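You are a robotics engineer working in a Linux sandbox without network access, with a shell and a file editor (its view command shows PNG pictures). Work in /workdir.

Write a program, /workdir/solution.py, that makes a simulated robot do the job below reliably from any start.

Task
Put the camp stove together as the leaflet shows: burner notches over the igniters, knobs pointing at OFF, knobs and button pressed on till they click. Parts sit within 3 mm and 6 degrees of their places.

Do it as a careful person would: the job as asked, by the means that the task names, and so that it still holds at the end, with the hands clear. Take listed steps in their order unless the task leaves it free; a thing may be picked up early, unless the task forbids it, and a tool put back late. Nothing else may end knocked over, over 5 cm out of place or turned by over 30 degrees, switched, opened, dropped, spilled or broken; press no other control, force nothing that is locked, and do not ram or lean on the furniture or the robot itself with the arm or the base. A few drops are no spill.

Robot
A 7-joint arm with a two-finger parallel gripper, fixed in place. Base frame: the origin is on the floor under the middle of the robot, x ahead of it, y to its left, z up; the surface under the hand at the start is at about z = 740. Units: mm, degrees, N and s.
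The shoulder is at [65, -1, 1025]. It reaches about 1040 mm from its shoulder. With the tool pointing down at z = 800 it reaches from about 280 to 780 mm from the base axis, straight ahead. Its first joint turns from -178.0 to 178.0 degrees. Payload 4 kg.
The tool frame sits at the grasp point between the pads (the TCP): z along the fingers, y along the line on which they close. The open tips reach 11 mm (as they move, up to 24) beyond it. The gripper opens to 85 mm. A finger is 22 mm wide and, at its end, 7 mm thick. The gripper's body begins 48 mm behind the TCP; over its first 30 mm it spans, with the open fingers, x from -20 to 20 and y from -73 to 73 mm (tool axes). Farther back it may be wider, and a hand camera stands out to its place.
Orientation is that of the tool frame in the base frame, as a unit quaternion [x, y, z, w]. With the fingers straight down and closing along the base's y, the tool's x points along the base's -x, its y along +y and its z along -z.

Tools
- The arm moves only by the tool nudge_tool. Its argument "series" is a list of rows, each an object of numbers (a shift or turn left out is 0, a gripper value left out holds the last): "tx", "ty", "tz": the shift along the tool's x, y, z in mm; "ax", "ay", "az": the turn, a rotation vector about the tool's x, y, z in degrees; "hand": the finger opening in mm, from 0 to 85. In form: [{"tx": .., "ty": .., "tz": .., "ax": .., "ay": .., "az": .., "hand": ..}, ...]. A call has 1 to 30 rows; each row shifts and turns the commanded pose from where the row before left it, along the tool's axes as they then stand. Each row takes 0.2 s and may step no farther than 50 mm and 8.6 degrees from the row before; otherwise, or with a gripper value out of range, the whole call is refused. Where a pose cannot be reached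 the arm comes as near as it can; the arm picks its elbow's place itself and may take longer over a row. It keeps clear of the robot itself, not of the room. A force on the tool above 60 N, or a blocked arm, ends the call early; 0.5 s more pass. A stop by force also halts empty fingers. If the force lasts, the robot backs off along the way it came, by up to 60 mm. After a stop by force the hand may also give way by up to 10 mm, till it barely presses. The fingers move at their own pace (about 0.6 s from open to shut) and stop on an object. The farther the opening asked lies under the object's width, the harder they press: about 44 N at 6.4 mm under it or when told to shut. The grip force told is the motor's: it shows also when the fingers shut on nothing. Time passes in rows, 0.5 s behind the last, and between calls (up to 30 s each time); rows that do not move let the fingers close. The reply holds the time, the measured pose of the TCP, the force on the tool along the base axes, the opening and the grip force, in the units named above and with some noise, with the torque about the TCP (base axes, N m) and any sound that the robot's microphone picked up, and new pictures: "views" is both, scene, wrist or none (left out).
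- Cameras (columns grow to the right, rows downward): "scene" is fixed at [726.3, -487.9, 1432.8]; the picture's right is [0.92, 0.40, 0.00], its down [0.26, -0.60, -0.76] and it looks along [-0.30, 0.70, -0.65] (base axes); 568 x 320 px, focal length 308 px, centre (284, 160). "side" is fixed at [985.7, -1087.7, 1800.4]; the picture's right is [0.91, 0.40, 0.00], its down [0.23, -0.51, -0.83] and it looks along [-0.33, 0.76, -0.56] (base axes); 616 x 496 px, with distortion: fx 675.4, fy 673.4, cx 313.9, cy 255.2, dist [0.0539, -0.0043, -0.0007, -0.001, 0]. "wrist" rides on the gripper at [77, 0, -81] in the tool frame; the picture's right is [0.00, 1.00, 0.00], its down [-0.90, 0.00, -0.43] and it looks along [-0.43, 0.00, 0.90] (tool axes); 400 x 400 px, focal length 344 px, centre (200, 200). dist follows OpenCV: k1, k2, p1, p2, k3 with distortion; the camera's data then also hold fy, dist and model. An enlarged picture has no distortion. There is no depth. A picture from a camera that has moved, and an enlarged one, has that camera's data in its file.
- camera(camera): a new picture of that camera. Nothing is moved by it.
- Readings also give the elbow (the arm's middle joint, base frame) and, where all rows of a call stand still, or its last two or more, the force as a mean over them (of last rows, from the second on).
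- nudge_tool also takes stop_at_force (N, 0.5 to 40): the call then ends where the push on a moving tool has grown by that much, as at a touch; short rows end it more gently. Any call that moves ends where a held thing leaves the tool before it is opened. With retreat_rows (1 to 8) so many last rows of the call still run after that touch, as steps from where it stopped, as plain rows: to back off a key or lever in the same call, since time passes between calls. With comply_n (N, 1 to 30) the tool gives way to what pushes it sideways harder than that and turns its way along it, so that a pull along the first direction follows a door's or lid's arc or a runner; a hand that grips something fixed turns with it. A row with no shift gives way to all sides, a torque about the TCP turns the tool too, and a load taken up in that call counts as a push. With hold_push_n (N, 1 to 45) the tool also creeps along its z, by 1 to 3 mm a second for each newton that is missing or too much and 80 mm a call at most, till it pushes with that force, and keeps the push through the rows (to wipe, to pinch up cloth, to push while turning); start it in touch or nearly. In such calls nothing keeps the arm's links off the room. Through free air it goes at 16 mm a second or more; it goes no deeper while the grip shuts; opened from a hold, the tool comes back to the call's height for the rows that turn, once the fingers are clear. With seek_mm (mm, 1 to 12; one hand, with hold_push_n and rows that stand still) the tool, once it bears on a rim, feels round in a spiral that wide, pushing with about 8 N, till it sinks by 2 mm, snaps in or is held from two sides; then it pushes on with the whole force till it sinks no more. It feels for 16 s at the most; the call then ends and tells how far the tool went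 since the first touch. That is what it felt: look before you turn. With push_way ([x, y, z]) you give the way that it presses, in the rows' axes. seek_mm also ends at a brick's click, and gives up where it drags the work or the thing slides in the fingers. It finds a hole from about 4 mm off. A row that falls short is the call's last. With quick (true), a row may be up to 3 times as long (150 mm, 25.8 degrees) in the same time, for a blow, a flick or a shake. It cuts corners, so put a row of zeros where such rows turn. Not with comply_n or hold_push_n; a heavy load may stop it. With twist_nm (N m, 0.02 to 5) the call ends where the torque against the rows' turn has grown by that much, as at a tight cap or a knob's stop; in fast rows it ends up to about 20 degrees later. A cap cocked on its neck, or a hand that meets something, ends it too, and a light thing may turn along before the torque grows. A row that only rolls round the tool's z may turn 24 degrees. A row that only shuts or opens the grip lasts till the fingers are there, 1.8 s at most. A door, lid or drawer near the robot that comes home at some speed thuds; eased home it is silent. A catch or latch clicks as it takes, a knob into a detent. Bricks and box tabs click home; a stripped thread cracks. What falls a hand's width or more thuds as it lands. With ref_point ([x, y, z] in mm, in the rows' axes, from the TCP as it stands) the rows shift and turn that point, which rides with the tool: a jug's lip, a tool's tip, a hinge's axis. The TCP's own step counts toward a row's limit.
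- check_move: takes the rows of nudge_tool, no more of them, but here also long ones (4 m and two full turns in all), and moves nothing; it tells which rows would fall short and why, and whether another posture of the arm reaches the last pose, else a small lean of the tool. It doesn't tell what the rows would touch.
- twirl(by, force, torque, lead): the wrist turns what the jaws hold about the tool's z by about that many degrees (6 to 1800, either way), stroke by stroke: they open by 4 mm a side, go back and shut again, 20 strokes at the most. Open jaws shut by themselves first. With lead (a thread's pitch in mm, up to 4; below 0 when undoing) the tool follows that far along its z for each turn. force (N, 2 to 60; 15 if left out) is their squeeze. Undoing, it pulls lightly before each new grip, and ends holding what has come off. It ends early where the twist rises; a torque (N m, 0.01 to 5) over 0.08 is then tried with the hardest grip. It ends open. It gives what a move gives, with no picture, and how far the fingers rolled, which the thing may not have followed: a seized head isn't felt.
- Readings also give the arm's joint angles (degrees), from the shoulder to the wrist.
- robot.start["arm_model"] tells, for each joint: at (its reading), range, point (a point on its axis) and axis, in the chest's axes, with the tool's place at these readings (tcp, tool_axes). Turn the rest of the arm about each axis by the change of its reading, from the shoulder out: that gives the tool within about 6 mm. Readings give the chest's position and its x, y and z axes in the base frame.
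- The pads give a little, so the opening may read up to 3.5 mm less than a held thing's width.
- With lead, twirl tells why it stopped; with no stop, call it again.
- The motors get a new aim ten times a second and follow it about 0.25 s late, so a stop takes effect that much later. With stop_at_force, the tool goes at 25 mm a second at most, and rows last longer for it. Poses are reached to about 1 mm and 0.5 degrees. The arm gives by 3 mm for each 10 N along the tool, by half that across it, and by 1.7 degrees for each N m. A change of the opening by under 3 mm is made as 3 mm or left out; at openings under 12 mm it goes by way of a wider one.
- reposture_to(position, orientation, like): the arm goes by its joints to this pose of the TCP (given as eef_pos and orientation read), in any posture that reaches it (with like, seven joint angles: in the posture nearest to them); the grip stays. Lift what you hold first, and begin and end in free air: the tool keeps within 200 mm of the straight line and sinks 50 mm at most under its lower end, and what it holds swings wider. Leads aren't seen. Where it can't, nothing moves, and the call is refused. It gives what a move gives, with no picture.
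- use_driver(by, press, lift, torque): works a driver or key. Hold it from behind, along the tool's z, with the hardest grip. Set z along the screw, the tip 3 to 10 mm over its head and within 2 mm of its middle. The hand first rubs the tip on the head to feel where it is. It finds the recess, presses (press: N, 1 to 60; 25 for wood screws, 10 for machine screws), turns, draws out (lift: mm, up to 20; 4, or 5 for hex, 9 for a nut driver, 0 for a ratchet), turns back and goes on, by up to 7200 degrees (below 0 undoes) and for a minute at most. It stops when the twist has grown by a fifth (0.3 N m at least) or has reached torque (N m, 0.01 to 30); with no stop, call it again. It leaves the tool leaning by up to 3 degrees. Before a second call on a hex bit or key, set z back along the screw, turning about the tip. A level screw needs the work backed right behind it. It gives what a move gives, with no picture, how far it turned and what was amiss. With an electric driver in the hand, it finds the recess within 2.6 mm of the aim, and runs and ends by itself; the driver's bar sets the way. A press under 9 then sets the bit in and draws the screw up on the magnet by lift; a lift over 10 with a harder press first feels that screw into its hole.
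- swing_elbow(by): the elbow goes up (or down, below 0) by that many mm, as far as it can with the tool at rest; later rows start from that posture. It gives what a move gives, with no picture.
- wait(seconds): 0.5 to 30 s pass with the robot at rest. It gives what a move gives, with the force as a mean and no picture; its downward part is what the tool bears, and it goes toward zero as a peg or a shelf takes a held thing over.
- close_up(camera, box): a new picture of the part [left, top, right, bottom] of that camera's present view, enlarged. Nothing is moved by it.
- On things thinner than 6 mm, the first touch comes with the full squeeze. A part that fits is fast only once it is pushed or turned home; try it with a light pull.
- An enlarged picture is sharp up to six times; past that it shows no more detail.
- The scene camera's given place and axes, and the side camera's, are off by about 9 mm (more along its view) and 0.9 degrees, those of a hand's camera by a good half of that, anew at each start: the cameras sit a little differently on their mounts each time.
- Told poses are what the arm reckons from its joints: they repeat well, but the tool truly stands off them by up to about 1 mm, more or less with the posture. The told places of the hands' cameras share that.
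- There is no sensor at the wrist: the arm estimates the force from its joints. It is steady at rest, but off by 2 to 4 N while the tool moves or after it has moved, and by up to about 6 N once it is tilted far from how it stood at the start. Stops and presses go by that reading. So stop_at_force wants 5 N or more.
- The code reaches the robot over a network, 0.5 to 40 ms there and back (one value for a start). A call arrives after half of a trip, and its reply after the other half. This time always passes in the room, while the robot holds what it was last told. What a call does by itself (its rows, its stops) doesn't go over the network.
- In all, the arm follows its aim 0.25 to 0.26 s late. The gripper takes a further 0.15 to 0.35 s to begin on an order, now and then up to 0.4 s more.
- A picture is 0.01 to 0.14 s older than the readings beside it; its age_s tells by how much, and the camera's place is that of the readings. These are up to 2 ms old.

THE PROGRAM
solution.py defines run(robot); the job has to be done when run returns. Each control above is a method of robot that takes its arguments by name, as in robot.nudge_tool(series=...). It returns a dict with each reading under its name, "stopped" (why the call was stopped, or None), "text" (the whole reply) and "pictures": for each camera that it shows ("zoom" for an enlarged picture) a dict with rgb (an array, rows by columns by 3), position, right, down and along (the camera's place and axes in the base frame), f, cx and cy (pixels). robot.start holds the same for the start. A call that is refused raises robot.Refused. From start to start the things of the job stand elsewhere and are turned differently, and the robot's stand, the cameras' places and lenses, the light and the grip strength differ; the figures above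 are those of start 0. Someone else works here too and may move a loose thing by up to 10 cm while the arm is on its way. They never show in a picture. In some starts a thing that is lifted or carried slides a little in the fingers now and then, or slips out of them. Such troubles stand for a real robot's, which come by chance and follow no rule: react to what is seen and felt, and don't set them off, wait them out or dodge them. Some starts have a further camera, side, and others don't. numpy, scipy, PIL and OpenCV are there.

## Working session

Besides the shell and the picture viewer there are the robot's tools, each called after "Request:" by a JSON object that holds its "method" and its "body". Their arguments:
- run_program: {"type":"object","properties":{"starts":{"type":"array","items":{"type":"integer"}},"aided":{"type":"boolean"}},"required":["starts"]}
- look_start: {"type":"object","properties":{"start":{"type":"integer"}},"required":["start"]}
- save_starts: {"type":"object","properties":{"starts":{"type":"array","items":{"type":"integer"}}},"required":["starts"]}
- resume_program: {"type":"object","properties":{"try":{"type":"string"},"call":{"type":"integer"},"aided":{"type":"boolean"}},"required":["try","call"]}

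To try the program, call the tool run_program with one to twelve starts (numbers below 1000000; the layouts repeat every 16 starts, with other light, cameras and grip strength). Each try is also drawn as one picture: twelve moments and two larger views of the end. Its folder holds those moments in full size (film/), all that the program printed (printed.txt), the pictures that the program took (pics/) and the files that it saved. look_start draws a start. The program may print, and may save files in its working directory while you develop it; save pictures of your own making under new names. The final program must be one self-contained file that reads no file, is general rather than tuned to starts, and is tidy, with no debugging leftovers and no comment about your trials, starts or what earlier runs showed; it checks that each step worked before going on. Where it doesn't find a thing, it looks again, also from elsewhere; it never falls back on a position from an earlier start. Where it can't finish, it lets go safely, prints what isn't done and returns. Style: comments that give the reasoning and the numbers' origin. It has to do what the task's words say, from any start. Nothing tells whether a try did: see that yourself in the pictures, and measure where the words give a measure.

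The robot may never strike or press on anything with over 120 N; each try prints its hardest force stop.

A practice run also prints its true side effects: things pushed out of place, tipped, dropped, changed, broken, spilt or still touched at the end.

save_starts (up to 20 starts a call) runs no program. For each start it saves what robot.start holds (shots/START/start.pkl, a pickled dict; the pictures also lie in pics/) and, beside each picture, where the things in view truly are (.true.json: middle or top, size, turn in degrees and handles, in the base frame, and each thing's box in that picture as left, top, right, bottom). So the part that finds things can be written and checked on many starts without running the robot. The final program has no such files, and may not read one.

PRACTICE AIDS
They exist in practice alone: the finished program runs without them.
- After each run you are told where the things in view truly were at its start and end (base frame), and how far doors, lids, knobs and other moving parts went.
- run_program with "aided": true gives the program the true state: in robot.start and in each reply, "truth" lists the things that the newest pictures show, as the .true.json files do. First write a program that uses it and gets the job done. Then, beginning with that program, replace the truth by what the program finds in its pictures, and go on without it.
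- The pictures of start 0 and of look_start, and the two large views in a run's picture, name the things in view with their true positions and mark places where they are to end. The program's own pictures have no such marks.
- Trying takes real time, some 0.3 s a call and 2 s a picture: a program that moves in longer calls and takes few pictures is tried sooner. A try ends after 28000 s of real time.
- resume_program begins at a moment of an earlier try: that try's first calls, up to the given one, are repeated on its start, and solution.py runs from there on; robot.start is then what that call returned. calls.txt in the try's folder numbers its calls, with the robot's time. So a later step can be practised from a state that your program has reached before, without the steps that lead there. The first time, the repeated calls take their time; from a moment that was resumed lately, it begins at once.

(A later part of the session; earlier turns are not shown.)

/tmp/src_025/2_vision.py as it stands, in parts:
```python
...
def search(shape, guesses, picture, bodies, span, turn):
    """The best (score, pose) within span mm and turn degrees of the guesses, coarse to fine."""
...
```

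Request:
{"method": "run_program", "body": {"starts": [3,8,10,13,15]}}

```text
start 3: the program ran to its end; ended at 1478 s after 766 calls; force stops 0; side effects: none; picture: runs/025_start3/film.png
truly, at the start (base frame, mm): camp stove middle [494.0, 423.0, 782.0], turned -45.0 degrees; large drip bowl middle [55.0, 620.0, 753.0], turned 8.0 degrees; large burner head middle [195.0, 401.0, 750.0], turned -29.0 degrees; large flame cap middle [167.0, 518.0, 746.0], turned -57.0 degrees; pan support middle [321.0, 724.0, 761.0], turned 152.0 degrees; small drip bowl middle [626.0, 16.0, 753.0], turned 52.0 degrees; small burner head middle [523.0, 84.0, 750.0], turned 115.0 degrees; small flame cap middle [286.0, 353.0, 746.0], turned 167.0 degrees; pan support middle [781.0, 237.0, 761.0], turned -33.0 degrees; stove knob middle [254.0, 548.0, 754.0], turned -56.0 degrees; stove knob middle [632.0, 177.0, 754.0], turned -87.0 degrees; igniter button middle [823.0, -12.0, 749.0], turned 117.0 degrees
truly, at the end (base frame, mm): camp stove middle [494.0, 423.0, 782.0], turned -45.0 degrees; large drip bowl middle [440.0, 515.0, 807.0], turned 2.0 degrees; large burner head middle [440.0, 516.0, 820.0], turned -45.0 degrees; large flame cap middle [440.0, 515.0, 830.0], turned 140.0 degrees; pan support middle [439.0, 515.0, 831.0], turned 135.0 degrees; small drip bowl middle [586.0, 369.0, 807.0], turned 50.0 degrees; small burner head middle [586.0, 369.0, 820.0], turned -45.0 degrees; small flame cap middle [586.0, 369.0, 830.0], turned 163.0 degrees; pan support middle [585.0, 370.0, 831.0], turned -45.0 degrees; stove knob middle [491.0, 275.0, 827.0], turned -46.0 degrees; stove knob middle [346.0, 421.0, 827.0], turned -44.0 degrees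; igniter button middle [419.0, 348.0, 822.0], turned -152.0 degrees
large drip bowl, try 1: INJECTED path
small drip bowl, try 1: INJECTED path
large burner head, try 1: INJECTED flip
large burner head, try 2: it has to be stood on a free spot first
small burner head, try 1: INJECTED flip
small burner head, try 2: it has to be stood on a free spot first
large flame cap, try 1: INJECTED flip
large flame cap, try 2: it has to be stood on a free spot first
small flame cap, try 1: INJECTED path
pan support, try 1: it was no longer where it had been seen
pan support, try 1: INJECTED path
knob, try 1: INJECTED path
knob, try 2: it has to be stood on a free spot first
knob, try 1: INJECTED path
igniter button, try 1: INJECTED flip
igniter button, try 2: it has to be stood on a free spot first
igniter button, try 3: it has to be stood on a free spot first
The stove is put together.

start 8: the program ran to its end; ended at 3589 s after 1724 calls; force stops 0; side effects: cs button on the floor; picture: runs/025_start8/film.png
truly, at the start (base frame, mm): camp stove middle [529.0, 464.0, 782.0], turned 132.0 degrees; large drip bowl middle [57.0, 682.0, 753.0], turned -148.0 degrees; large burner head middle [211.0, 476.0, 750.0], turned -71.0 degrees; large flame cap middle [273.0, 580.0, 746.0], turned -49.0 degrees; pan support middle [289.0, 787.0, 761.0], turned 43.0 degrees; small drip bowl middle [757.0, -4.0, 753.0], turned -132.0 degrees; small burner head middle [343.0, 321.0, 750.0], turned 179.0 degrees; small flame cap middle [427.0, 252.0, 746.0], turned 29.0 degrees; pan support middle [877.0, 213.0, 761.0], turned 51.0 degrees; stove knob middle [200.0, 628.0, 754.0], turned 2.0 degrees; stove knob middle [662.0, 184.0, 754.0], turned 58.0 degrees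; igniter button middle [684.0, 61.0, 749.0], turned 118.0 degrees
truly, at the end (base frame, mm): camp stove middle [527.0, 459.0, 782.0], turned 131.0 degrees; large drip bowl middle [575.0, 365.0, 807.0], turned -155.0 degrees; large burner head middle [575.0, 365.0, 820.0], turned 131.0 degrees; large flame cap middle [575.0, 365.0, 830.0], turned -55.0 degrees; pan support middle [440.0, 519.0, 831.0], turned 41.0 degrees; small drip bowl middle [439.0, 520.0, 807.0], turned -138.0 degrees; small burner head middle [440.0, 520.0, 820.0], turned 131.0 degrees; small flame cap middle [440.0, 520.0, 830.0], turned 27.0 degrees; pan support middle [575.0, 365.0, 831.0], turned 41.0 degrees; stove knob middle [540.0, 607.0, 827.0], turned 132.0 degrees; stove knob middle [675.0, 452.0, 827.0], turned 132.0 degrees; igniter button middle [303.0, -3.0, 9.0], turned -133.0 degrees
large drip bowl, try 1: INJECTED path
small drip bowl, try 1: INJECTED path
large burner head, try 1: INJECTED flip
large burner head, try 2: it sat 0.8 mm aside, 8.3 mm high and 122.3 degrees turned
small burner head, try 1: INJECTED path
large flame cap, try 1: INJECTED path
large flame cap, try 2: it was not found on the table or the stove
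small flame cap, try 1: INJECTED path
pan support, try 1: INJECTED path
pan support, try 1: it was no longer where it had been seen
knob, try 1: INJECTED path
knob, try 2: it has to be stood on a free spot first
knob, try 3: it did not click
knob, try 4: a move was stopped: stopped in row 4: the arm was blocked; the commanded pose is now the measured one
knob, try 5: it did not click
knob, try 1: INJECTED path
knob, try 2: it has to be stood on a free spot first
knob, try 3: it has to be stood on a free spot first
knob, try 4: it has to be stood on a free spot first
igniter button, try 1: INJECTED path
igniter button, try 2: it was not found on the table or the stove
igniter button, try 3: it was not found on the table or the stove
igniter button, try 4: it was not found on the table or the stove
igniter button, try 5: it was not found on the table or the stove
igniter button, try 6: it was not found on the table or the stove
igniter button, try 7: it was not found on the table or the stove
igniter button, try 8: it was not found on the table or the stove
igniter button, try 9: it was not found on the table or the stove
igniter button, try 10: it was not found on the table or the stove
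igniter button, try 11: it was not found on the table or the stove
igniter button, try 12: it was not found on the table or the stove
Given up: igniter button, after 12 tries.
Not put on: igniter button.

start 10: the program ran to its end; ended at 1389 s after 670 calls; force stops 0; side effects: none; picture: runs/025_start10/film.png
truly, at the start (base frame, mm): camp stove middle [547.0, 345.0, 782.0], turned -43.0 degrees; large drip bowl middle [40.0, 511.0, 753.0], turned 5.0 degrees; large burner head middle [138.0, 344.0, 750.0], turned 93.0 degrees; large flame cap middle [214.0, 440.0, 746.0], turned -15.0 degrees; pan support middle [293.0, 676.0, 761.0], turned -57.0 degrees; small drip bowl middle [675.0, -106.0, 753.0], turned -32.0 degrees; small burner head middle [549.0, 7.0, 750.0], turned -115.0 degrees; small flame cap middle [460.0, 141.0, 746.0], turned 35.0 degrees; pan support middle [826.0, 125.0, 761.0], turned -40.0 degrees; stove knob middle [204.0, 554.0, 754.0], turned -16.0 degrees; stove knob middle [711.0, 41.0, 754.0], turned -104.0 degrees; igniter button middle [851.0, -80.0, 749.0], turned 83.0 degrees
truly, at the end (base frame, mm): camp stove middle [547.0, 345.0, 782.0], turned -43.0 degrees; large drip bowl middle [492.0, 436.0, 807.0], turned 14.0 degrees; large burner head middle [517.0, 422.0, 820.0], turned -26.0 degrees; large flame cap middle [93.0, 475.0, 746.0], turned -171.0 degrees; pan support middle [293.0, 676.0, 761.0], turned -57.0 degrees; small drip bowl middle [641.0, 295.0, 807.0], turned -12.0 degrees; small burner head middle [641.0, 294.0, 820.0], turned -43.0 degrees; small flame cap middle [460.0, 141.0, 746.0], turned 35.0 degrees; pan support middle [829.0, 125.0, 761.0], turned -39.0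 degrees; stove knob middle [204.0, 557.0, 754.0], turned -16.0 degrees; stove knob middle [711.0, 41.0, 754.0], turned -104.0 degrees; igniter button middle [851.0, -80.0, 749.0], turned 83.0 degrees
large drip bowl, try 1: INJECTED path
small drip bowl, try 1: INJECTED path
large burner head, try 1: INJECTED flip
large burner head, try 2: it has to be stood on a free spot first
small burner head, try 1: INJECTED path
large flame cap, try 1: INJECTED path
large flame cap, try 2: it was not found on the table or the stove
large flame cap, try 3: it was not found on the table or the stove
large flame cap, try 4: the hand could not get at it
large flame cap, try 5: the hand could not get at it
large flame cap, try 6: the hand could not get at it
large flame cap, try 7: a move was stopped: stopped in row 7: the held thing left the tool; the commanded pose is now the measured one
large flame cap, try 8: it did not go down on to its seat
large flame cap, try 9: it did not go down on to its seat
large flame cap, try 10: it did not go down on to its seat
large flame cap, try 11: it did not go down on to its seat
large flame cap, try 12: it did not go down on to its seat
Given up: large flame cap, after 12 tries.
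Not put on: large flame cap, small flame cap, pan support, pan support, knob, knob, igniter button.

start 13: the program ran to its end; ended at 2197 s after 1034 calls; force stops 0; side effects: none; picture: runs/025_start13/film.png
truly, at the start (base frame, mm): camp stove middle [459.0, 529.0, 782.0], turned -45.0 degrees; large drip bowl middle [-13.0, 713.0, 753.0], turned -154.0 degrees; large burner head middle [151.0, 530.0, 750.0], turned -152.0 degrees; large flame cap middle [293.0, 420.0, 746.0], turned 45.0 degrees; pan support middle [272.0, 817.0, 761.0], turned -57.0 degrees; small drip bowl middle [686.0, 47.0, 753.0], turned -76.0 degrees; small burner head middle [574.0, 288.0, 750.0], turned -121.0 degrees; small flame cap middle [398.0, 271.0, 746.0], turned 115.0 degrees; pan support middle [747.0, 346.0, 761.0], turned -35.0 degrees; stove knob middle [171.0, 698.0, 754.0], turned 3.0 degrees; stove knob middle [641.0, 243.0, 754.0], turned 6.0 degrees; igniter button middle [853.0, 153.0, 749.0], turned -105.0 degrees
truly, at the end (base frame, mm): camp stove middle [459.0, 529.0, 782.0], turned -45.0 degrees; large drip bowl middle [405.0, 621.0, 807.0], turned -153.0 degrees; large burner head middle [405.0, 621.0, 820.0], turned -45.0 degrees; large flame cap middle [404.0, 621.0, 830.0], turned 77.0 degrees; pan support middle [405.0, 621.0, 831.0], turned -45.0 degrees; small drip bowl middle [550.0, 475.0, 807.0], turned -39.0 degrees; small burner head middle [551.0, 476.0, 820.0], turned -45.0 degrees; small flame cap middle [551.0, 477.0, 830.0], turned -130.0 degrees; pan support middle [550.0, 475.0, 831.0], turned -45.0 degrees; stove knob middle [310.0, 527.0, 827.0], turned -45.0 degrees; stove knob middle [456.0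, 381.0, 827.0], turned -46.0 degrees; igniter button middle [383.0, 454.0, 822.0], turned -134.0 degrees
large drip bowl, try 1: INJECTED path
small drip bowl, try 1: INJECTED path
small drip bowl, try 2: it was not found on the table or the stove
small drip bowl, try 3: it was not found
small drip bowl, try 4: it was not found
large burner head, try 1: it was no longer where it had been seen
small burner head, try 1: INJECTED path
large flame cap, try 1: INJECTED flip
large flame cap, try 2: it has to be stood on a free spot first
small flame cap, try 1: INJECTED flip
small flame cap, try 2: it has to be stood on a free spot first
pan support, try 1: INJECTED path
pan support, try 1: INJECTED path
knob, try 1: INJECTED flip
knob, try 2: it has to be stood on a free spot first
knob, try 1: INJECTED path
igniter button, try 1: INJECTED path
igniter button, try 2: it has to be stood on a free spot first
igniter button, try 3: it has to be stood on a free spot first
The stove is put together.

start 15: the program ran to its end; ended at 1204 s after 636 calls; force stops 0; side effects: none; picture: runs/025_start15/film.png
truly, at the start (base frame, mm): camp stove middle [592.0, 446.0, 782.0], turned -49.0 degrees; large drip bowl middle [125.0, 664.0, 753.0], turned -138.0 degrees; large burner head middle [399.0, 316.0, 750.0], turned 145.0 degrees; large flame cap middle [270.0, 442.0, 746.0], turned -55.0 degrees; pan support middle [350.0, 748.0, 761.0], turned 143.0 degrees; small drip bowl middle [716.0, -12.0, 753.0], turned -10.0 degrees; small burner head middle [449.0, 250.0, 750.0], turned -18.0 degrees; small flame cap middle [676.0, 137.0, 746.0], turned -20.0 degrees; pan support middle [907.0, 162.0, 761.0], turned 45.0 degrees; stove knob middle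 [302.0, 575.0, 754.0], turned -146.0 degrees; stove knob middle [740.0, 183.0, 754.0], turned -93.0 degrees; igniter button middle [813.0, 91.0, 749.0], turned -65.0 degrees
truly, at the end (base frame, mm): camp stove middle [592.0, 447.0, 782.0], turned -49.0 degrees; large drip bowl middle [544.0, 542.0, 807.0], turned -131.0 degrees; large burner head middle [545.0, 542.0, 820.0], turned -48.0 degrees; large flame cap middle [545.0, 542.0, 830.0], turned -29.0 degrees; pan support middle [544.0, 542.0, 831.0], turned 131.0 degrees; small drip bowl middle [679.0, 386.0, 807.0], turned 2.0 degrees; small burner head middle [680.0, 387.0, 820.0], turned -49.0 degrees; small flame cap middle [679.0, 386.0, 830.0], turned 37.0 degrees; pan support middle [680.0, 386.0, 831.0], turned 41.0 degrees; stove knob middle [580.0, 299.0, 827.0], turned -50.0 degrees; stove knob middle [444.0, 454.0, 827.0], turned -49.0 degrees; igniter button middle [512.0, 376.0, 822.0], turned -65.0 degrees
large drip bowl, try 1: INJECTED path
small drip bowl, try 1: the fingers stood at 0.0 mm, not at its width
large burner head, try 1: INJECTED path
small burner head, try 1: INJECTED path
large flame cap, try 1: INJECTED path
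small flame cap, try 1: INJECTED flip
small flame cap, try 2: it has to be stood on a free spot first
pan support, try 1: INJECTED path
pan support, try 1: INJECTED path
knob, try 1: INJECTED flip
knob, try 1: the hand could not get at it
knob, try 2: it has to be stood on a free spot first
igniter button, try 1: INJECTED path
The stove is put together.
```

```bash
cd /workdir && grep -n "did not click\|blocked" runs/025_start8/log.txt; awk '/===== knob/{c++} c>=2 && c<=6' runs/025_start8/log.txt | cut -c1-260 | head -150
```

```text
439:  !! press t=1108.1: it did not click
451:      nudge t=1137.8 {} pos=[672.9, 450.7, 843.4] F=[1.6, -3.4, 3.5] w=36.9 gf=40.4 stopped=stopped in row 4: the arm was blocked; the commanded pose is now the measured one [('heard', 'pop'), ('stops so far', 1), ('stopped in row 4', 'the arm was blocked; the commanded pose is now the measured one')] 
453:  !! carry_over t=1137.8: a move was stopped: stopped in row 4: the arm was blocked; the commanded pose is now the measured one
454:  !! put_on t=1137.8: a move was stopped: stopped in row 4: the arm was blocked; the commanded pose is now the measured one
518:  !! press t=1220.9: it did not click
  locate t=1031.4 ===== knob [669.67 260.42 740.  ] [ 0.   -0.   79.36]
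      fit 103 inspect q=0.92 n=282 (0.92 0.92) spread=[0.02 0.02 0.01 0.01 0.01 0.12]
  inspect t=1041.5 True [669.26 261.17 740.  ] [ 0.   -0.   79.91]
      nudge t=1045.2 {'stop_at_force': 8.0} pos=[668.2, 260.9, 763.6] F=[-0.3, -1.4, -0.5] w=51.9 gf=0.0 stopped=None [] 
      nudge t=1047.2 {} pos=[668.4, 261.2, 763.9] F=[-0.3, -1.1, -1.4] w=36.9 gf=39.4 stopped=None [] 
  take t=1047.2 tilt 0 q=[29.0, 64.5, 15.4, 51.3, -14.8, 65.9, -56.0]
      nudge t=1057.3 {'stop_at_force': 8.0} pos=[627.1, 146.5, 764.1] F=[-1.6, -1.6, -0.6] w=36.9 gf=39.7 stopped=stopped in row 11: the force on the tool changed by as much as was asked; the commanded pose now lies on the r [('stopped in row 11', "the force o
      nudge t=1058.8 {} pos=[627.1, 146.6, 764.1] F=[-1.3, -1.7, -1.0] w=45.9 gf=0.0 stopped=None [] 
  release t=1060.3 
  empty_hand t=1060.3 
      fit 104 inspect q=0.97 n=288 (0.97 0.97) spread=[0.02 0.01 0.01 0.01 0.01 0.09]
  inspect t=1063.4 True [627.41 146.37 740.  ] [  0.    -0.   119.49]
  locate t=1063.4 ===== knob [627.41 146.37 740.  ] [  0.    -0.   119.49]
      fit 105 inspect q=0.93 n=313 (0.93 0.93) spread=[0.02 0.01 0.01 0.01 0.01 0.09]
  inspect t=1070.2 True [627.15 146.25 740.  ] [ -0.    -0.   119.49]
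      nudge t=1073.7 {'stop_at_force': 8.0} pos=[623.7, 144.4, 766.1] F=[0.6, -1.2, 1.0] w=51.9 gf=0.0 stopped=None [] 
      nudge t=1075.9 {} pos=[623.9, 144.4, 766.9] F=[-0.5, -2.3, 0.6] w=36.9 gf=40.0 stopped=None [] 
  take t=1075.9 tilt 16 q=[9.8, 47.0, -3.5, 95.0, -4.5, 23.0, 21.2]
  carry_over t=1081.3 q=[34.6, 53.6, -2.6, 51.2, 0.8, 59.6, 5.9]
      fit 106 measure_held q=0.79 n=307 (0.79 0.78 0.78 0.78 0.76 0.78 0.79 0.73) spread=[0.05 0.02 0.07 0.07 0.2  0.1 ]
  measure_held t=1081.3 change [ 1.23 -0.08 -0.56] [0.09 2.14 0.45] F=[0.5, -2.5, -0.8] w=36.9
      fit 107 fit_stove q=0.91 n=124 (0.91 0.90 0.90 0.90 0.90) spread=[0.1  0.12 0.22 0.08 0.07 0.03]
  carry_over t=1083.0 q=[35.8, 64.0, -1.8, 28.3, 0.9, 74.1, 6.0]
      fit 108 measure_held q=0.83 n=309 (0.80 0.83 0.82 0.83 0.80 0.82 0.80 0.82) spread=[0.05 0.02 0.07 0.07 0.18 0.1 ]
  measure_held t=1084.5 change [ 0.02  0.03 -0.11] [-0.06 -0.25  0.01] F=[-1.4, -1.1, -0.4] w=36.9
      nudge t=1085.8 {'stop_at_force': 8.0} pos=[673.9, 456.2, 852.5] F=[0.2, -0.8, 0.6] w=36.9 gf=40.5 stopped=None [] 
      nudge t=1088.1 {'stop_at_force': 8.0} pos=[674.6, 457.3, 841.4] F=[-2.7, -2.9, 4.0] w=36.9 gf=39.9 stopped=None [] 
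      fit 109 measure_held q=0.84 n=309 (0.81 0.83 0.81 0.84 0.81 0.83 0.81 0.78) spread=[0.05 0.02 0.07 0.07 0.18 0.1 ]
  measure_held t=1088.1 change [ 0.03  0.03 -0.01] [-0.01  0.15 -0.11] F=[-2.7, -2.9, 4.0] w=36.9
  is_down t=1088.1 True part in goal [ 0.25 -1.2   2.59] [-0.49  0.3   0.1 ]
      nudge t=1090.4 {} pos=[674.5, 457.1, 841.6] F=[0.3, -1.9, -0.9] w=45.9 gf=0.1 stopped=None [] 
  release t=1093.2 
  put_on t=1093.2 stove change [ 0.02  0.83 -0.2 ] [ 0.05 -0.01  0.02]
      nudge t=1094.8 {} pos=[679.9, 462.4, 880.8] F=[0.1, -0.5, 0.7] w=0.0 gf=28.8 stopped=None [] 
      nudge t=1096.4 {'stop_at_force': 8.0} pos=[679.6, 462.6, 867.5] F=[-0.3, -2.5, 2.4] w=0.0 gf=30.3 stopped=None [] 
      nudge t=1098.1 {'hold_push_n': 14, 'push_way': [-0.2781705543371308, -0.007159065998140313, 0.9605050184532133]} pos=[680.5, 463.4, 866.9] F=[-2.1, -3.5, 12.9] w=0.0 gf=30.3 stopped=None [] 
      nudge t=1099.8 {'hold_push_n': 20, 'push_way': [-0.28663145656070665, -0.0063622122183661645, 0.958019796437201]} pos=[680.7, 463.8, 866.7] F=[-4.0, -5.5, 20.1] w=0.0 gf=30.0 stopped=None [] 
      nudge t=1101.6 {'hold_push_n': 26, 'push_way': [-0.29015546112272944, -0.007805529216279403, 0.9569476903646876]} pos=[680.8, 463.9, 866.7] F=[-6.4, -7.4, 26.4] w=0.0 gf=29.8 stopped=None [] 
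      nudge t=1103.3 {'hold_push_n': 32, 'push_way': [-0.2921747484401036, -0.008642352128814437, 0.956325899536159]} pos=[681.1, 464.1, 866.9] F=[-8.7, -9.6, 32.2] w=0.0 gf=29.8 stopped=None [] 
      nudge t=1105.0 {'hold_push_n': 38, 'push_way': [-0.2963859325590092, -0.008244610101147895, 0.955032672417759]} pos=[681.1, 464.1, 866.9] F=[-9.9, -10.7, 38.5] w=0.0 gf=30.1 stopped=None [] 
      nudge t=1106.6 {} pos=[678.9, 460.7, 872.0] F=[-0.9, -1.1, 0.2] w=0.0 gf=29.5 stopped=None [('heard', 'snap')] 
  !! press t=1108.1: it did not click
  empty_hand t=1108.1 
      strays [[677. 460. 775.]]
      fit 110 views q=0.91 n=280 (0.78 0.70 0.00 0.91 0.49 0.78 0.77 0.78 0.79 0.00) spread=[inf inf inf inf inf inf]
  triangulate t=1121.0 True [676.67 460.25 814.01] [  1.98  -1.6  133.33]
  recover t=1121.0 knob [676.67 460.25 814.01] [  1.98  -1.6  133.33] tilt 2 from [676.98 458.98 826.54]
  locate t=1121.0 ===== knob [676.67 460.25 814.01] [  1.98  -1.6  133.33]
      fit 111 inspect q=0.79 n=313 (0.79 0.79) spread=[0.02 0.02 0.01 0.01 0.01 0.12]
  inspect t=1130.5 True [676.8  459.93 814.01] [  1.96  -1.56 129.54]
      nudge t=1134.2 {'stop_at_force': 8.0} pos=[674.5, 457.8, 840.0] F=[-0.5, -0.6, 0.3] w=51.3 gf=0.1 stopped=None [] 
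      nudge t=1135.9 {} pos=[674.9, 456.9, 840.3] F=[1.1, -2.5, 0.3] w=37.2 gf=39.7 stopped=None [] 
  take t=1135.9 tilt 16 q=[33.5, 63.2, -5.7, 41.4, 2.4, 59.1, 3.2]
      nudge t=1137.8 {} pos=[672.9, 450.7, 843.4] F=[1.6, -3.4, 3.5] w=36.9 gf=40.4 stopped=stopped in row 4: the arm was blocked; the commanded pose is now the measured one [('heard', 'pop'), ('stops so far', 1), ('stopped in row 4', 'the arm was blocked; the
        move carry_over 57 miss [-20.38   5.25  49.55] [ 0.13 -2.88  0.33]
  !! carry_over t=1137.8: a move was stopped: stopped in row 4: the arm was blocked; the commanded pose is now the measured one
  !! put_on t=1137.8: a move was stopped: stopped in row 4: the arm was blocked; the commanded pose is now the measured one
      nudge t=1138.7 {} pos=[673.1, 450.0, 840.5] F=[1.4, -1.8, 0.0] w=36.9 gf=39.6 stopped=None [('stops so far', 1)] 
      nudge t=1141.2 {} pos=[672.6, 449.9, 933.1] F=[0.2, -2.3, -0.5] w=36.9 gf=39.7 stopped=None [('stops so far', 1)] 
      nudge t=1143.3 {} pos=[754.3, 182.6, 931.7] F=[-1.2, -1.9, -1.5] w=36.9 gf=39.8 stopped=None [('stops so far', 1)] 
      nudge t=1145.1 {} pos=[753.7, 184.8, 791.6] F=[0.2, -1.6, -1.7] w=36.9 gf=39.3 stopped=None [('stops so far', 1)] 
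      nudge t=1148.2 {'stop_at_force': 8.0} pos=[755.0, 184.5, 765.3] F=[-0.1, -1.4, -0.5] w=36.9 gf=40.1 stopped=stopped in row 11: the force on the tool changed by as much as was asked; the commanded pose now lies on the r [('stops so far', 1), ('stopped in 
      nudge t=1150.1 {} pos=[755.0, 184.5, 765.3] F=[-0.1, -1.2, -0.6] w=45.9 gf=0.0 stopped=None [('stops so far', 1)] 
      nudge t=1151.7 {} pos=[754.4, 184.4, 805.4] F=[-1.6, -1.3, -0.6] w=45.9 gf=0.2 stopped=None [('stops so far', 1)] 
  release t=1151.7 
  empty_hand t=1151.7 
      nudge t=1153.0 {} pos=[754.6, 183.8, 914.1] F=[0.2, -0.4, -0.7] w=45.9 gf=0.0 stopped=None [('stops so far', 1)] 
      nudge t=1154.4 {} pos=[725.7, 187.2, 1034.5] F=[1.8, -3.3, -1.7] w=84.9 gf=0.0 stopped=None [('stops so far', 1)] 
      strays [[760. 185. 775.]]
      nudge t=1162.4 {} pos=[761.0, 184.5, 912.8] F=[0.5, -1.7, -0.9] w=84.9 gf=0.2 stopped=None [('stops so far', 1)] 
      nudge t=1163.3 {} pos=[760.0, 184.4, 902.2] F=[-1.1, -1.2, -0.4] w=84.9 gf=0.0 stopped=None [('stops so far', 1)] 
      nudge t=1164.3 {} pos=[760.2, 183.8, 913.7] F=[-2.4, -1.5, -1.5] w=84.9 gf=0.0 stopped=None [('stops so far', 1)] 
      nudge t=1167.3 {} pos=[760.5, 184.2, 913.8] F=[0.4, -0.7, -0.1] w=84.9 gf=0.1 stopped=None [('stops so far', 1)] 
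      nudge t=1168.2 {} pos=[760.6, 184.4, 903.1] F=[-2.0, -2.6, -3.0] w=84.9 gf=0.0 stopped=None [('stops so far', 1)] 
      fit 112 views q=0.85 n=287 (0.84 0.83 0.85 0.84 0.83 0.83 0.50 0.84 0.83 0.57) spread=[inf inf inf inf inf inf]
  triangulate t=1168.2 True [761.39 184.3  740.  ] [ 0.    0.   91.06]
  recover t=1168.2 knob [761.39 184.3  740.  ] [ 0.    0.   91.06] tilt 0 from [757.9  184.71 752.64]
      nudge t=1176.2 {} pos=[760.1, 184.0, 913.9] F=[0.2, -1.1, 0.3] w=84.9 gf=0.0 stopped=None [('stops so far', 1)] 
      nudge t=1177.3 {} pos=[741.9, 157.5, 967.9] F=[-0.6, -2.3, 0.4] w=84.9 gf=0.1 stopped=None [('stops so far', 1)] 
      fit 113 inspect q=0.95 n=286 (0.95 0.95) spread=[0.02 0.01 0.01 0.01 0.01 0.09]
  inspect t=1177.3 True [760.87 184.06 740.  ] [ 0.   -0.   90.37]
  locate t=1177.3 ===== knob [760.87 184.06 740.  ] [ 0.   -0.   90.37]
      nudge t=1183.0 {} pos=[757.8, 184.6, 912.4] F=[-0.3, -2.2, -0.1] w=51.9 gf=0.1 stopped=None [('stops so far', 1)] 
      nudge t=1184.5 {} pos=[757.3, 184.2, 807.0] F=[-0.2, -1.0, -0.6] w=51.9 gf=0.0 stopped=None [('stops so far', 1)] 
      fit 114 inspect q=0.91 n=313 (0.91 0.91) spread=[0.02 0.01 0.01 0.01 0.01 0.09]
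  inspect t=1184.5 True [760.36 184.54 740.  ] [ 0.   -0.   90.28]
      nudge t=1185.7 {} pos=[757.0, 183.8, 802.3] F=[0.8, 0.9, -0.1] w=51.9 gf=0.1 stopped=None [('stops so far', 1)] 
      nudge t=1188.0 {'stop_at_force': 8.0} pos=[757.0, 184.7, 766.5] F=[1.1, -1.5, -0.2] w=51.9 gf=0.1 stopped=None [('stops so far', 1)] 
      nudge t=1189.7 {} pos=[757.0, 184.8, 766.5] F=[1.0, -1.6, -0.1] w=36.9 gf=39.7 stopped=None [('stops so far', 1)] 
  take t=1189.7 tilt 16 q=[19.3, 61.3, 6.6, 60.1, -2.5, 43.3, -15.1]
      nudge t=1191.8 {} pos=[757.6, 185.5, 897.4] F=[0.8, -1.5, 0.2] w=36.9 gf=40.0 stopped=None [('stops so far', 1)] 
      nudge t=1194.3 {} pos=[644.8, 430.6, 894.9] F=[-1.3, -1.9, -0.5] w=36.9 gf=39.4 stopped=None [('stops so far', 1)] 
  carry_over t=1194.3 q=[33.3, 53.7, -5.3, 51.7, 2.6, 58.8, 5.5]
      fit 115 measure_held q=0.78 n=308 (0.78 0.78 0.77 0.72 0.76 0.72 0.78 0.78) spread=[0.05 0.02 0.07 0.07 0.19 0.1 ]
  measure_held t=1194.3 change [ 0.91 -0.64 -0.7 ] [0.22 1.88 0.34] F=[-1.3, -1.9, -0.5] w=36.9
      fit 116 fit_stove q=0.97 n=120 (0.17 0.47 0.90 0.97 0.97) spread=[0.1  0.13 0.2  0.09 0.07 0.03]
      nudge t=1196.0 {} pos=[671.8, 449.4, 896.6] F=[-0.8, -1.4, -0.2] w=36.9 gf=39.7 stopped=None [('stops so far', 1)] 
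  carry_over t=1196.0 q=[34.4, 61.8, -4.4, 33.4, 2.4, 70.7, 4.9]
      nudge t=1197.5 {} pos=[673.0, 450.1, 856.7] F=[-0.4, -2.1, 0.7] w=36.9 gf=40.0 stopped=None [('stops so far', 1)] 
      fit 117 measure_held q=0.80 n=307 (0.80 0.80 0.80 0.80 0.80 0.76 0.80 0.80) spread=[0.05 0.02 0.07 0.07 0.19 0.1 ]
  measure_held t=1197.5 change [ 0.1  -0.03 -0.09] [0.04 0.12 0.08] F=[-0.4, -2.1, 0.7] w=36.9
      nudge t=1198.8 {'stop_at_force': 8.0} pos=[672.7, 450.5, 853.1] F=[-0.5, -0.6, 0.9] w=36.9 gf=39.3 stopped=None [('stops so far', 1)] 
      nudge t=1201.1 {'stop_at_force': 8.0} pos=[672.6, 450.7, 840.8] F=[-1.0, -1.9, 5.3] w=36.9 gf=39.6 stopped=None [('stops so far', 1)] 
      fit 118 measure_held q=0.83 n=308 (0.83 0.83 0.83 0.83 0.82 0.82 0.81 0.78) spread=[0.05 0.02 0.07 0.07 0.18 0.11]
  measure_held t=1201.1 change [-0.02  0.11  0.06] [-0.29  0.1  -1.16] F=[-1.0, -1.9, 5.3] w=36.9
  is_down t=1201.1 True part in goal [ 0.24 -0.61  2.13] [-0.17  0.74  0.93]
      nudge t=1203.4 {} pos=[672.8, 450.8, 840.2] F=[-0.1, -2.0, -0.1] w=45.9 gf=0.0 stopped=None [('stops so far', 1)] 
      nudge t=1204.9 {} pos=[671.7, 450.0, 874.4] F=[-0.5, -0.9, -1.2] w=45.9 gf=0.0 stopped=None [('stops so far', 1)] 
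      nudge t=1205.8 {} pos=[673.4, 450.8, 880.4] F=[-1.3, -1.3, -1.3] w=45.9 gf=0.1 stopped=None [('stops so far', 1)] 
  release t=1205.8 
  put_on t=1205.8 stove change [-1.38  3.99  0.22] [ 0.03  0.04 -1.25]
      nudge t=1207.3 {} pos=[677.5, 454.8, 881.1] F=[-0.5, -1.1, -0.9] w=0.0 gf=23.5 stopped=None [('stops so far', 1)] 
      nudge t=1209.0 {'stop_at_force': 8.0} pos=[678.2, 455.2, 867.5] F=[0.0, -2.1, 1.2] w=0.0 gf=30.0 stopped=None [('stops so far', 1)] 
      nudge t=1210.8 {'hold_push_n': 14, 'push_way': [-0.27872208151507966, -0.001915038650596862, 0.9603698943130549]} pos=[679.5, 456.0, 867.0] F=[-2.5, -4.2, 13.3] w=0.0 gf=30.5 stopped=None [('stops so far', 1)] 
      nudge t=1212.5 {'hold_push_n': 20, 'push_way': [-0.28929609452773664, -0.0015507831454886628, 0.9572384053947244]} pos=[680.0, 456.4, 866.8] F=[-4.3, -6.0, 20.5] w=0.0 gf=30.4 stopped=None [('stops so far', 1)] 
      nudge t=1214.2 {'hold_push_n': 26, 'push_way': [-0.29283623669687525, -0.0029498613565163423, 0.9561580605711532]} pos=[680.0, 456.4, 866.8] F=[-5.7, -7.0, 26.2] w=0.0 gf=30.0 stopped=None [('stops so far', 1)] 
      nudge t=1216.0 {'hold_push_n': 32, 'push_way': [-0.2970391022374112, -0.002498226259356362, 0.9548620479459584]} pos=[680.0, 456.4, 866.8] F=[-8.5, -9.0, 32.5] w=0.0 gf=30.2 stopped=None [('stops so far', 1)] 
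      nudge t=1217.7 {'hold_push_n': 38, 'push_way': [-0.3008357772287976, -0.004006287590213972, 0.9536675441677197]} pos=[680.0, 456.5, 866.7] F=[-11.3, -11.2, 38.8] w=0.0 gf=29.5 stopped=None [('stops so far', 1)] 
      nudge t=1219.2 {} pos=[675.8, 454.6, 873.6] F=[-0.9, -2.2, 0.2] w=0.0 gf=24.0 stopped=None [('heard', 'snap'), ('stops so far', 1)] 
      nudge t=1220.9 {} pos=[678.2, 454.3, 911.0] F=[-1.3, -1.0, -1.9] w=0.0 gf=23.9 stopped=None [('stops so far', 1)] 
  !! press t=1220.9: it did not click
  empty_hand t=1220.9 
      nudge t=1222.3 {} pos=[648.1, 433.0, 1034.9] F=[0.3, -1.3, 0.3] w=84.9 gf=0.0 stopped=None [('stops so far', 1)] 
      strays [[674. 455. 775.]]
      nudge t=1230.8 {} pos=[642.2, 455.1, 971.5] F=[1.1, -2.6, -0.6] w=84.9 gf=0.0 stopped=None [('stops so far', 1)] 
      nudge t=1233.8 {} pos=[666.8, 418.7, 972.3] F=[0.9, -1.6, -0.4] w=84.9 gf=0.1 stopped=None [('stops so far', 1)] 
      fit 119 views q=0.94 n=282 (0.94 0.50 0.00 0.63 0.47 0.94 0.94 0.94 0.57 0.00) spread=[inf inf inf inf inf inf]
  triangulate t=1233.8 True [674.77 452.21 814.82] [ -0.16   0.27 131.88]
  recover t=1233.8 knob [674.77 452.21 814.82] [ -0.16   0.27 131.88] tilt 0 from [674.71 452.26 826.77]
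  locate t=1233.8 ===== knob [674.77 452.21 814.82] [ -0.16   0.27 131.88]
      nudge t=1243.3 {} pos=[671.8, 450.6, 913.5] F=[1.4, -1.7, -0.9] w=51.9 gf=0.2 stopped=None [('stops so far', 1)] 
      nudge t=1244.4 {} pos=[671.8, 449.4, 881.6] F=[0.6, -1.5, -0.8] w=51.9 gf=0.1 stopped=None [('stops so far', 1)] 
      fit 120 inspect q=0.83 n=313 (0.83 0.83) spread=[0.02 0.02 0.01 0.01 0.01 0.1 ]
  inspect t=1244.4 True [675.28 452.68 814.81] [ -0.16   0.27 132.18]
      nudge t=1245.6 {} pos=[671.9, 451.0, 877.3] F=[-0.7, -0.9, 0.5] w=51.9 gf=0.1 stopped=None [('stops so far', 1)] 
      nudge t=1248.1 {'stop_at_force': 8.0} pos=[672.8, 449.6, 841.0] F=[1.5, -1.7, 0.5] w=51.9 gf=0.0 stopped=None [('stops so far', 1)] 
      nudge t=1250.1 {} pos=[672.3, 450.1, 841.5] F=[1.6, -1.7, 0.6] w=36.9 gf=39.7 stopped=None [('stops so far', 1)] 
  take t=1250.1 tilt 16 q=[33.3, 62.6, -6.9, 42.4, 5.2, 59.5, 4.5]
      nudge t=1252.2 {} pos=[673.0, 450.2, 898.6] F=[-0.4, -1.0, 0.2] w=36.9 gf=40.1 stopped=None [('heard', 'pop'), ('stops so far', 1)] 
      nudge t=1254.1 {} pos=[641.9, 423.5, 895.7] F=[-0.7, -0.1, 0.2] w=36.9 gf=39.3 stopped=None [('stops so far', 1)] 
  carry_over t=1254.1 q=[32.5, 53.0, -7.2, 53.0, 5.0, 58.6, 3.3]
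      fit 121 measure_held q=0.79 n=309 (0.78 0.72 0.78 0.79 0.79 0.78 0.79 0.79) spread=[0.06 0.02 0.07 0.07 0.19 0.11]
  measure_held t=1254.1 change [-0.19 -0.28  0.98] [0.14 3.34 0.91] F=[-0.7, -0.1, 0.2] w=36.9
      fit 122 fit_stove q=0.93 n=123 (0.82 0.93 0.93 0.92 0.92) spread=[0.11 0.12 0.22 0.08 0.08 0.03]
      nudge t=1255.5 {} pos=[642.1, 423.8, 899.2] F=[-1.6, -2.3, -0.1] w=36.9 gf=39.3 stopped=None [('stops so far', 1)] 
      nudge t=1256.7 {} pos=[672.7, 449.7, 898.8] F=[-0.3, 0.2, 0.2] w=36.9 gf=39.6 stopped=None [('stops so far', 1)] 
  carry_over t=1256.7 q=[34.4, 64.7, -6.4, 26.4, 4.9, 76.7, 4.7]
      nudge t=1258.2 {} pos=[672.3, 450.1, 859.2] F=[-1.3, -2.2, 0.7] w=36.9 gf=39.2 stopped=None [('stops so far', 1)] 
      fit 123 measure_held q=0.82 n=309 (0.81 0.81 0.82 0.81 0.82 0.81 0.82 0.81) spread=[0.05 0.02 0.07 0.07 0.18 0.1 ]
  measure_held t=1258.2 change [ 0.08  0.02 -0.23] [-0.03 -0.34  0.11] F=[-1.3, -2.2, 0.7] w=36.9
```

```bash
cd /workdir && python - <<'E'
import glob,re
import numpy as np
for f in sorted(glob.glob('runs/019_*/log.txt')+glob.glob('runs/020_*/log.txt')+glob.glob('runs/02[345]_*/log.txt')):
    out=[];cur=[]
    for l in open(f):
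        if 'hold_push_n' in l and 'seek' not in l:
            n=int(re.search(r"hold_push_n': (\d+)",l)[1]); F=eval(re.search(r"F=(\[.*?\])",l)[1]); w=eval(re.search(r"push_way': (\[.*?\])",l)[1])
            cur.append((n,np.hypot(*F[:2]),F[2],np.degrees(np.arcsin(-w[0])),'snap' in l or 'click' in l))
        if ' press t=' in l:
            out.append('%2d:side %4.1f tilt %3d%s'%(cur[-1][0],cur[-1][1],cur[-1][3],'' if cur[-1][4] else ' NO') if cur else '-'); cur=[]
    print(f[5:-8].ljust(12),' | '.join(out))
E
```

```text
019_start20  
019_start23  
019_start24  
019_start25  
019_start26  
019_start27  
019_start28  
019_start29  
019_start30  
019_start31  
019_start32  
019_start33  
020_start24  
020_start28  20:side  5.0 tilt   0 | 20:side  4.9 tilt   0 | 14:side  4.5 tilt   0
020_start30  20:side  4.0 tilt   0 | 20:side  4.3 tilt   0
020_start31  20:side  5.6 tilt   0 | 20:side  7.0 tilt   0 | 14:side  4.3 tilt   0
023_start0   20:side  7.1 tilt   0 | 20:side  6.3 tilt   0
023_start10  
023_start14  20:side  6.2 tilt   0 | 20:side  7.0 tilt   0
023_start5   26:side  4.9 tilt   0 | 26:side  3.8 tilt   0
024_start10  
024_start13  
024_start15  
024_start3   
024_start8   
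024_start9   26:side  7.2 tilt   0 | 26:side  7.6 tilt   0
025_start10  
025_start13  26:side  4.7 tilt   0 | 26:side  7.0 tilt   0
025_start15  20:side  5.4 tilt   0 | 20:side  5.9 tilt   0 | 14:side  4.7 tilt   0
025_start3   20:side  7.0 tilt   0 | 20:side  7.3 tilt   0
025_start8   38:side 14.6 tilt  17 NO | 38:side 15.9 tilt  17 NO | 20:side  6.7 tilt  16 | 20:side  7.8 tilt  16
```

```bash
cd /workdir && awk '/===== small drip bowl/{c++} c>=1' runs/025_start13/log.txt | grep -v "nudge" | cut -c1-220 | head -70; echo ------; awk '/===== large flame cap/{c++} c>=1' runs/025_start10/log.txt | grep -v "nudge" | cut -c1-220 | head -90
```

```text
  locate t=154.1 ===== small drip bowl [686.29  46.84 740.  ] [ 0.    0.   -0.05]
      fit 17 inspect q=0.88 n=326 (0.88 0.88) spread=[0.03 0.04 0.01 0.01 0.01 5.  ]
  inspect t=163.3 True [686.9   47.56 740.01] [-0.   -0.   -0.08]
  take t=168.4 tilt -0 q=[2.7, 51.8, 1.7, 75.9, -1.7, 52.4, 118.9]
  release t=177.0 
  empty_hand t=177.0 
      strays [[604. 256. 775.]
 [545. 258. 775.]]
      fit 18 views q=0.87 n=546 (0.87 0.87 0.86 0.86 0.86 0.87 0.86 0.85 0.86 0.42) spread=[inf inf inf inf inf inf]
  triangulate t=201.3 False [595.71 252.98 754.15] [ 15.71   8.87 -56.94]
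      fit 19 views q=0.85 n=546 (0.33 0.85 0.85 0.85 0.85 0.63 0.85 0.53 0.40 0.24) spread=[inf inf inf inf inf inf]
  triangulate t=221.4 False [595.55 254.08 759.06] [10.34  1.58 26.17]
      strays [[599. 234. 775.]
 [639. 278. 775.]]
      fit 20 views q=0.87 n=546 (0.87 0.86 0.86 0.86 0.42 0.87 0.86 0.86 0.85 0.87) spread=[inf inf inf inf inf inf]
  triangulate t=251.8 False [595.55 252.38 753.72] [ 16.9    4.7  -30.12]
      strays [[582. 249. 775.]
 [640. 236. 775.]]
      fit 21 views q=0.87 n=546 (0.85 0.86 0.85 0.87 0.41 0.86 0.86 0.86 0.85 0.86) spread=[inf inf inf inf inf inf]
  triangulate t=282.0 False [595.64 252.36 754.82] [17.91 -0.25  0.51]
      fit 22 views q=0.43 n=396 (0.19 0.34 0.23 0.25 0.34 0.16 0.43 0.42 0.43 0.30) spread=[inf inf inf inf inf inf]
  triangulate t=302.3 False [610.25 227.01 749.11] [ 39.24  93.33 -32.83]
      strays [[552. 473. 775.]
 [617. 379. 775.]]
      fit 23 views q=0.53 n=169 (0.03 0.50 0.52 0.24 0.53 0.04 0.06 0.22 0.20 0.13) spread=[inf inf inf inf inf inf]
  triangulate t=332.1 False [616.16 404.63 752.2 ] [ 28.    69.33 -40.05]
      fit 24 views q=0.24 n=226 (0.00 0.24 0.22 0.23 0.22 0.00 0.15 0.14 0.18 0.22) spread=[inf inf inf inf inf inf]
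  triangulate t=348.8 False [552.08 477.03 739.38] [ 4.56 -4.95 -0.21]
      strays [[573. 251. 775.]]
      fit 25 views q=0.85 n=548 (0.12 0.85 0.85 0.85 0.25 0.11 0.84 0.85 0.14 0.40) spread=[inf inf inf inf inf inf]
  triangulate t=375.5 False [580.13 253.06 773.56] [ 27.8  117.32 -14.81]
      strays [[545. 804. 775.]]
      strays [[172. 294. 775.]
 [159. 525. 775.]]
      strays [[287. 786. 775.]]
      fit 26 views q=0.68 n=231 (0.07 0.57 0.68 0.26 0.25 0.09 0.59 0.24 0.25 0.24) spread=[inf inf inf inf inf inf]
  triangulate t=409.4 False [293.93 785.42 814.23] [-125.77   13.15  116.45]
      strays [[148. 544. 775.]
 [-90. 607. 775.]
 [ 13. 483. 775.]]
      fit 27 views q=0.95 n=234 (0.59 0.41 0.56 0.95 0.27 0.72 0.54 0.94 0.72 0.29) spread=[inf inf inf inf inf inf]
  triangulate t=443.2 False [-102.65  606.49  753.94] [-88.69  36.77 109.48]
      fit 28 views q=0.55 n=234 (0.09 0.30 0.48 0.13 0.33 0.11 0.55 0.53 0.26 0.28) spread=[inf inf inf inf inf inf]
  triangulate t=466.6 False [ 13.64 446.53 732.46] [-97.81  81.5   71.26]
  !! recover t=466.6: it was not found on the table or the stove
  !! locate t=466.6: it was not found on the table or the stove
  empty_hand t=466.6 
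      fit 29 inspect q=0.30 n=582 (0.29 0.29 0.30 0.30) spread=[0.05 0.05 0.01 0.01 0.01 5.  ]
  inspect t=500.2 False [593.23 250.57 740.  ] [0. 0. 0.]
      fit 30 inspect q=0.33 n=582 (0.33 0.33 0.31 0.31) spread=[0.05 0.05 0.01 0.01 0.01 5.  ]
  inspect t=523.8 False [596.16 249.86 740.  ] [ 0. -0. -0.]
      fit 31 inspect q=0.30 n=582 (0.30 0.30 0.27 0.27) spread=[0.05 0.05 0.01 0.01 0.01 5.  ]
  inspect t=547.7 False [596.95 250.19 740.  ] [ 0. -0.  0.]
      fit 32 inspect q=0.29 n=582 (0.29 0.29 0.26 0.26) spread=[0.05 0.05 0.01 0.01 0.01 5.  ]
  inspect t=572.3 False [596.8  250.92 740.  ] [ 0. -0.  0.]
  !! locate t=572.3: it was not found
  empty_hand t=572.3 
      fit 33 inspect q=0.29 n=582 (0.28 0.28 0.29 0.29) spread=[0.05 0.05 0.01 0.01 0.01 5.  ]
  inspect t=596.9 False [596.34 250.4  740.  ] [ 0. -0.  0.]
      fit 34 inspect q=0.31 n=582 (0.31 0.31 0.31 0.31) spread=[0.05 0.05 0.01 0.01 0.01 5.  ]
  inspect t=624.4 False [596.76 250.91 740.  ] [ 0. -0.  0.]
      fit 35 inspect q=0.30 n=582 (0.29 0.29 0.30 0.30) spread=[0.05 0.05 0.01 0.01 0.01 5.  ]
  inspect t=649.5 False [596.69 251.29 740.  ] [ 0. -0.  0.]
      fit 36 inspect q=0.32 n=582 (0.32 0.32 0.29 0.29) spread=[0.05 0.05 0.01 0.01 0.01 5.  ]
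  inspect t=673.8 False [596.85 251.4  740.  ] [ 0. -0. -0.]
  !! locate t=673.8: it was not found
  empty_hand t=673.8 
      strays [[555. 476. 775.]
 [653. 392. 775.]]
      fit 37 views q=0.54 n=111 (0.08 0.52 0.25 0.54 0.16 0.09 0.50 0.28 0.14 0.12) spread=[inf inf inf inf inf inf]
------
  locate t=547.9 ===== large flame cap [218.16 436.12 740.  ] [0.   0.   0.01]
      fit 51 inspect q=0.96 n=235 (0.96 0.96) spread=[0.02 0.02 0.01 0.01 0.01 5.  ]
  inspect t=561.1 True [219.07 436.32 740.01] [-0.   -0.   -0.04]
  take t=565.4 tilt -8 q=[74.4, 44.5, -1.0, 100.5, 13.7, 38.2, 63.9]
  release t=574.0 
  empty_hand t=574.0 
      strays [[578. 643. 775.]
 [573. 320. 775.]]
      fit 52 views q=0.27 n=82 (0.00 0.12 0.00 0.00 0.00 0.00 0.00 0.00 0.27 0.00) spread=[inf inf inf inf inf inf]
  triangulate t=594.6 False [494.68 431.58 706.84] [-7.56 -0.26 60.57]
      strays [[583. 647. 775.]
 [622. 614. 775.]
 [572. 320. 775.]]
      strays []
      strays []
      strays [[425. 762. 775.]
 [360. 825. 775.]
 [386. 802. 775.]]
      strays []
      strays [[196. 552. 775.]
 [ 77. 324. 775.]]
      strays [[718.  40. 775.]]
      strays []
  !! recover t=633.5: it was not found on the table or the stove
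  !! locate t=633.5: it was not found on the table or the stove
  empty_hand t=633.5 
      strays [[574. 317. 775.]]
      fit 53 views q=0.23 n=148 (0.00 0.20 0.00 0.00 0.09 0.00 0.23 0.00 0.00 0.00) spread=[inf inf inf inf inf inf]
  triangulate t=712.0 False [491.22 432.8  708.82] [ -6.38  -2.84 149.27]
      strays [[583. 646. 775.]
 [623. 613. 775.]
 [573. 319. 775.]]
      strays []
      strays []
      strays [[424. 763. 775.]
 [359. 825. 775.]
 [389. 802. 775.]]
      strays []
      strays [[ 77. 316. 775.]
 [195. 553. 775.]
 [ 29. 383. 775.]]
      fit 54 views q=0.38 n=210 (0.18 0.38 0.24 0.26 0.16 0.17 0.19 0.22 0.17 0.15) spread=[inf inf inf inf inf inf]
  triangulate t=756.3 False [ 32.01 395.11 816.19] [-98.38  48.65 106.77]
      fit 55 views q=0.36 n=157 (0.09 0.36 0.17 0.17 0.07 0.10 0.26 0.25 0.21 0.10) spread=[inf inf inf inf inf inf]
  triangulate t=771.3 False [ 78.98 321.87 811.08] [  -6.21 -174.6    35.17]
      strays [[719.  41. 775.]]
      strays []
  !! recover t=787.0: it was not found on the table or the stove
  !! locate t=787.0: it was not found on the table or the stove
  empty_hand t=787.0 
      strays [[434. 437. 775.]
 [574. 318. 775.]]
      fit 56 views q=0.21 n=111 (0.00 0.21 0.17 0.00 0.00 0.00 0.00 0.00 0.00 0.00) spread=[inf inf inf inf inf inf]
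  triangulate t=869.8 False [490.06 432.92 708.11] [ -3.72  -5.26 149.8 ]
      fit 57 views q=0.88 n=186 (0.88 0.85 0.53 0.38 0.70 0.88 0.88 0.64 0.62 0.23) spread=[inf inf inf inf inf inf]
  triangulate t=884.7 True [440.76 437.97 813.8 ] [ 6.07 40.84  4.79]
  recover t=884.7 large flame cap [440.76 437.97 813.8 ] [ 6.07 40.84  4.79] tilt 41 from [490.44 434.91 810.14]
  locate t=884.7 ===== large flame cap [440.76 437.97 813.8 ] [ 6.07 40.84  4.79]
  !! take t=884.7: the hand could not get at it
  empty_hand t=884.7 
      strays [[623. 612. 775.]
 [547. 328. 775.]]
      fit 58 views q=0.88 n=186 (0.88 0.50 0.51 0.53 0.38 0.87 0.88 0.25 0.37 0.19) spread=[inf inf inf inf inf inf]
  triangulate t=909.3 True [440.58 438.08 813.66] [12.62 39.84 22.41]
  recover t=909.3 large flame cap [440.58 438.08 813.66] [12.62 39.84 22.41] tilt 42 from [444.37 437.59 817.93]
  locate t=909.3 ===== large flame cap [440.58 438.08 813.66] [12.62 39.84 22.41]
  !! take t=909.3: the hand could not get at it
  empty_hand t=909.3 
      strays [[622. 611. 775.]
 [547. 330. 775.]]
      fit 59 views q=0.87 n=207 (0.64 0.49 0.52 0.50 0.36 0.64 0.87 0.63 0.23 0.21) spread=[inf inf inf inf inf inf]
  triangulate t=933.1 True [440.66 437.96 813.63] [  0.3   41.59 -10.36]
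  recover t=933.1 large flame cap [440.66 437.96 813.63] [  0.3   41.59 -10.36] tilt 42 from [444.21 437.71 817.78]
  locate t=933.1 ===== large flame cap [440.66 437.96 813.63] [  0.3   41.59 -10.36]
  !! take t=933.1: the hand could not get at it
  empty_hand t=933.1 
      strays [[620. 612. 775.]
 [547. 331. 775.]]
      fit 60 views q=0.89 n=206 (0.63 0.53 0.53 0.52 0.34 0.64 0.89 0.64 0.24 0.25) spread=[inf inf inf inf inf inf]
  triangulate t=955.6 True [440.84 437.95 813.82] [ 8.36 40.79 11.11]
  recover t=955.6 large flame cap [440.84 437.95 813.82] [ 8.36 40.79 11.11] tilt 42 from [444.29 437.59 817.75]
  locate t=955.6 ===== large flame cap [440.84 437.95 813.82] [ 8.36 40.79 11.11]
      fit 61 inspect q=0.60 n=197 (0.60 0.60 0.60 0.60) spread=[0.02 0.02 0.01 0.01 0.01 0.1 ]
  inspect t=965.3 True [441.09 438.33 813.82] [ 8.47 40.77 10.83]
  take t=969.5 tilt 18 q=[31.2, 66.9, -37.1, 43.9, 20.1, 90.3, 108.3]
  !! carry_over t=972.9: a move was stopped: stopped in row 7: the held thing left the tool; the commanded pose is now the measured one
  !! put_on t=972.9: a move was stopped: stopped in row 7: the held thing left the tool; the commanded pose is now the measured one
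  release t=977.0 
  empty_hand t=977.0 
      strays [[580. 646. 775.]
```

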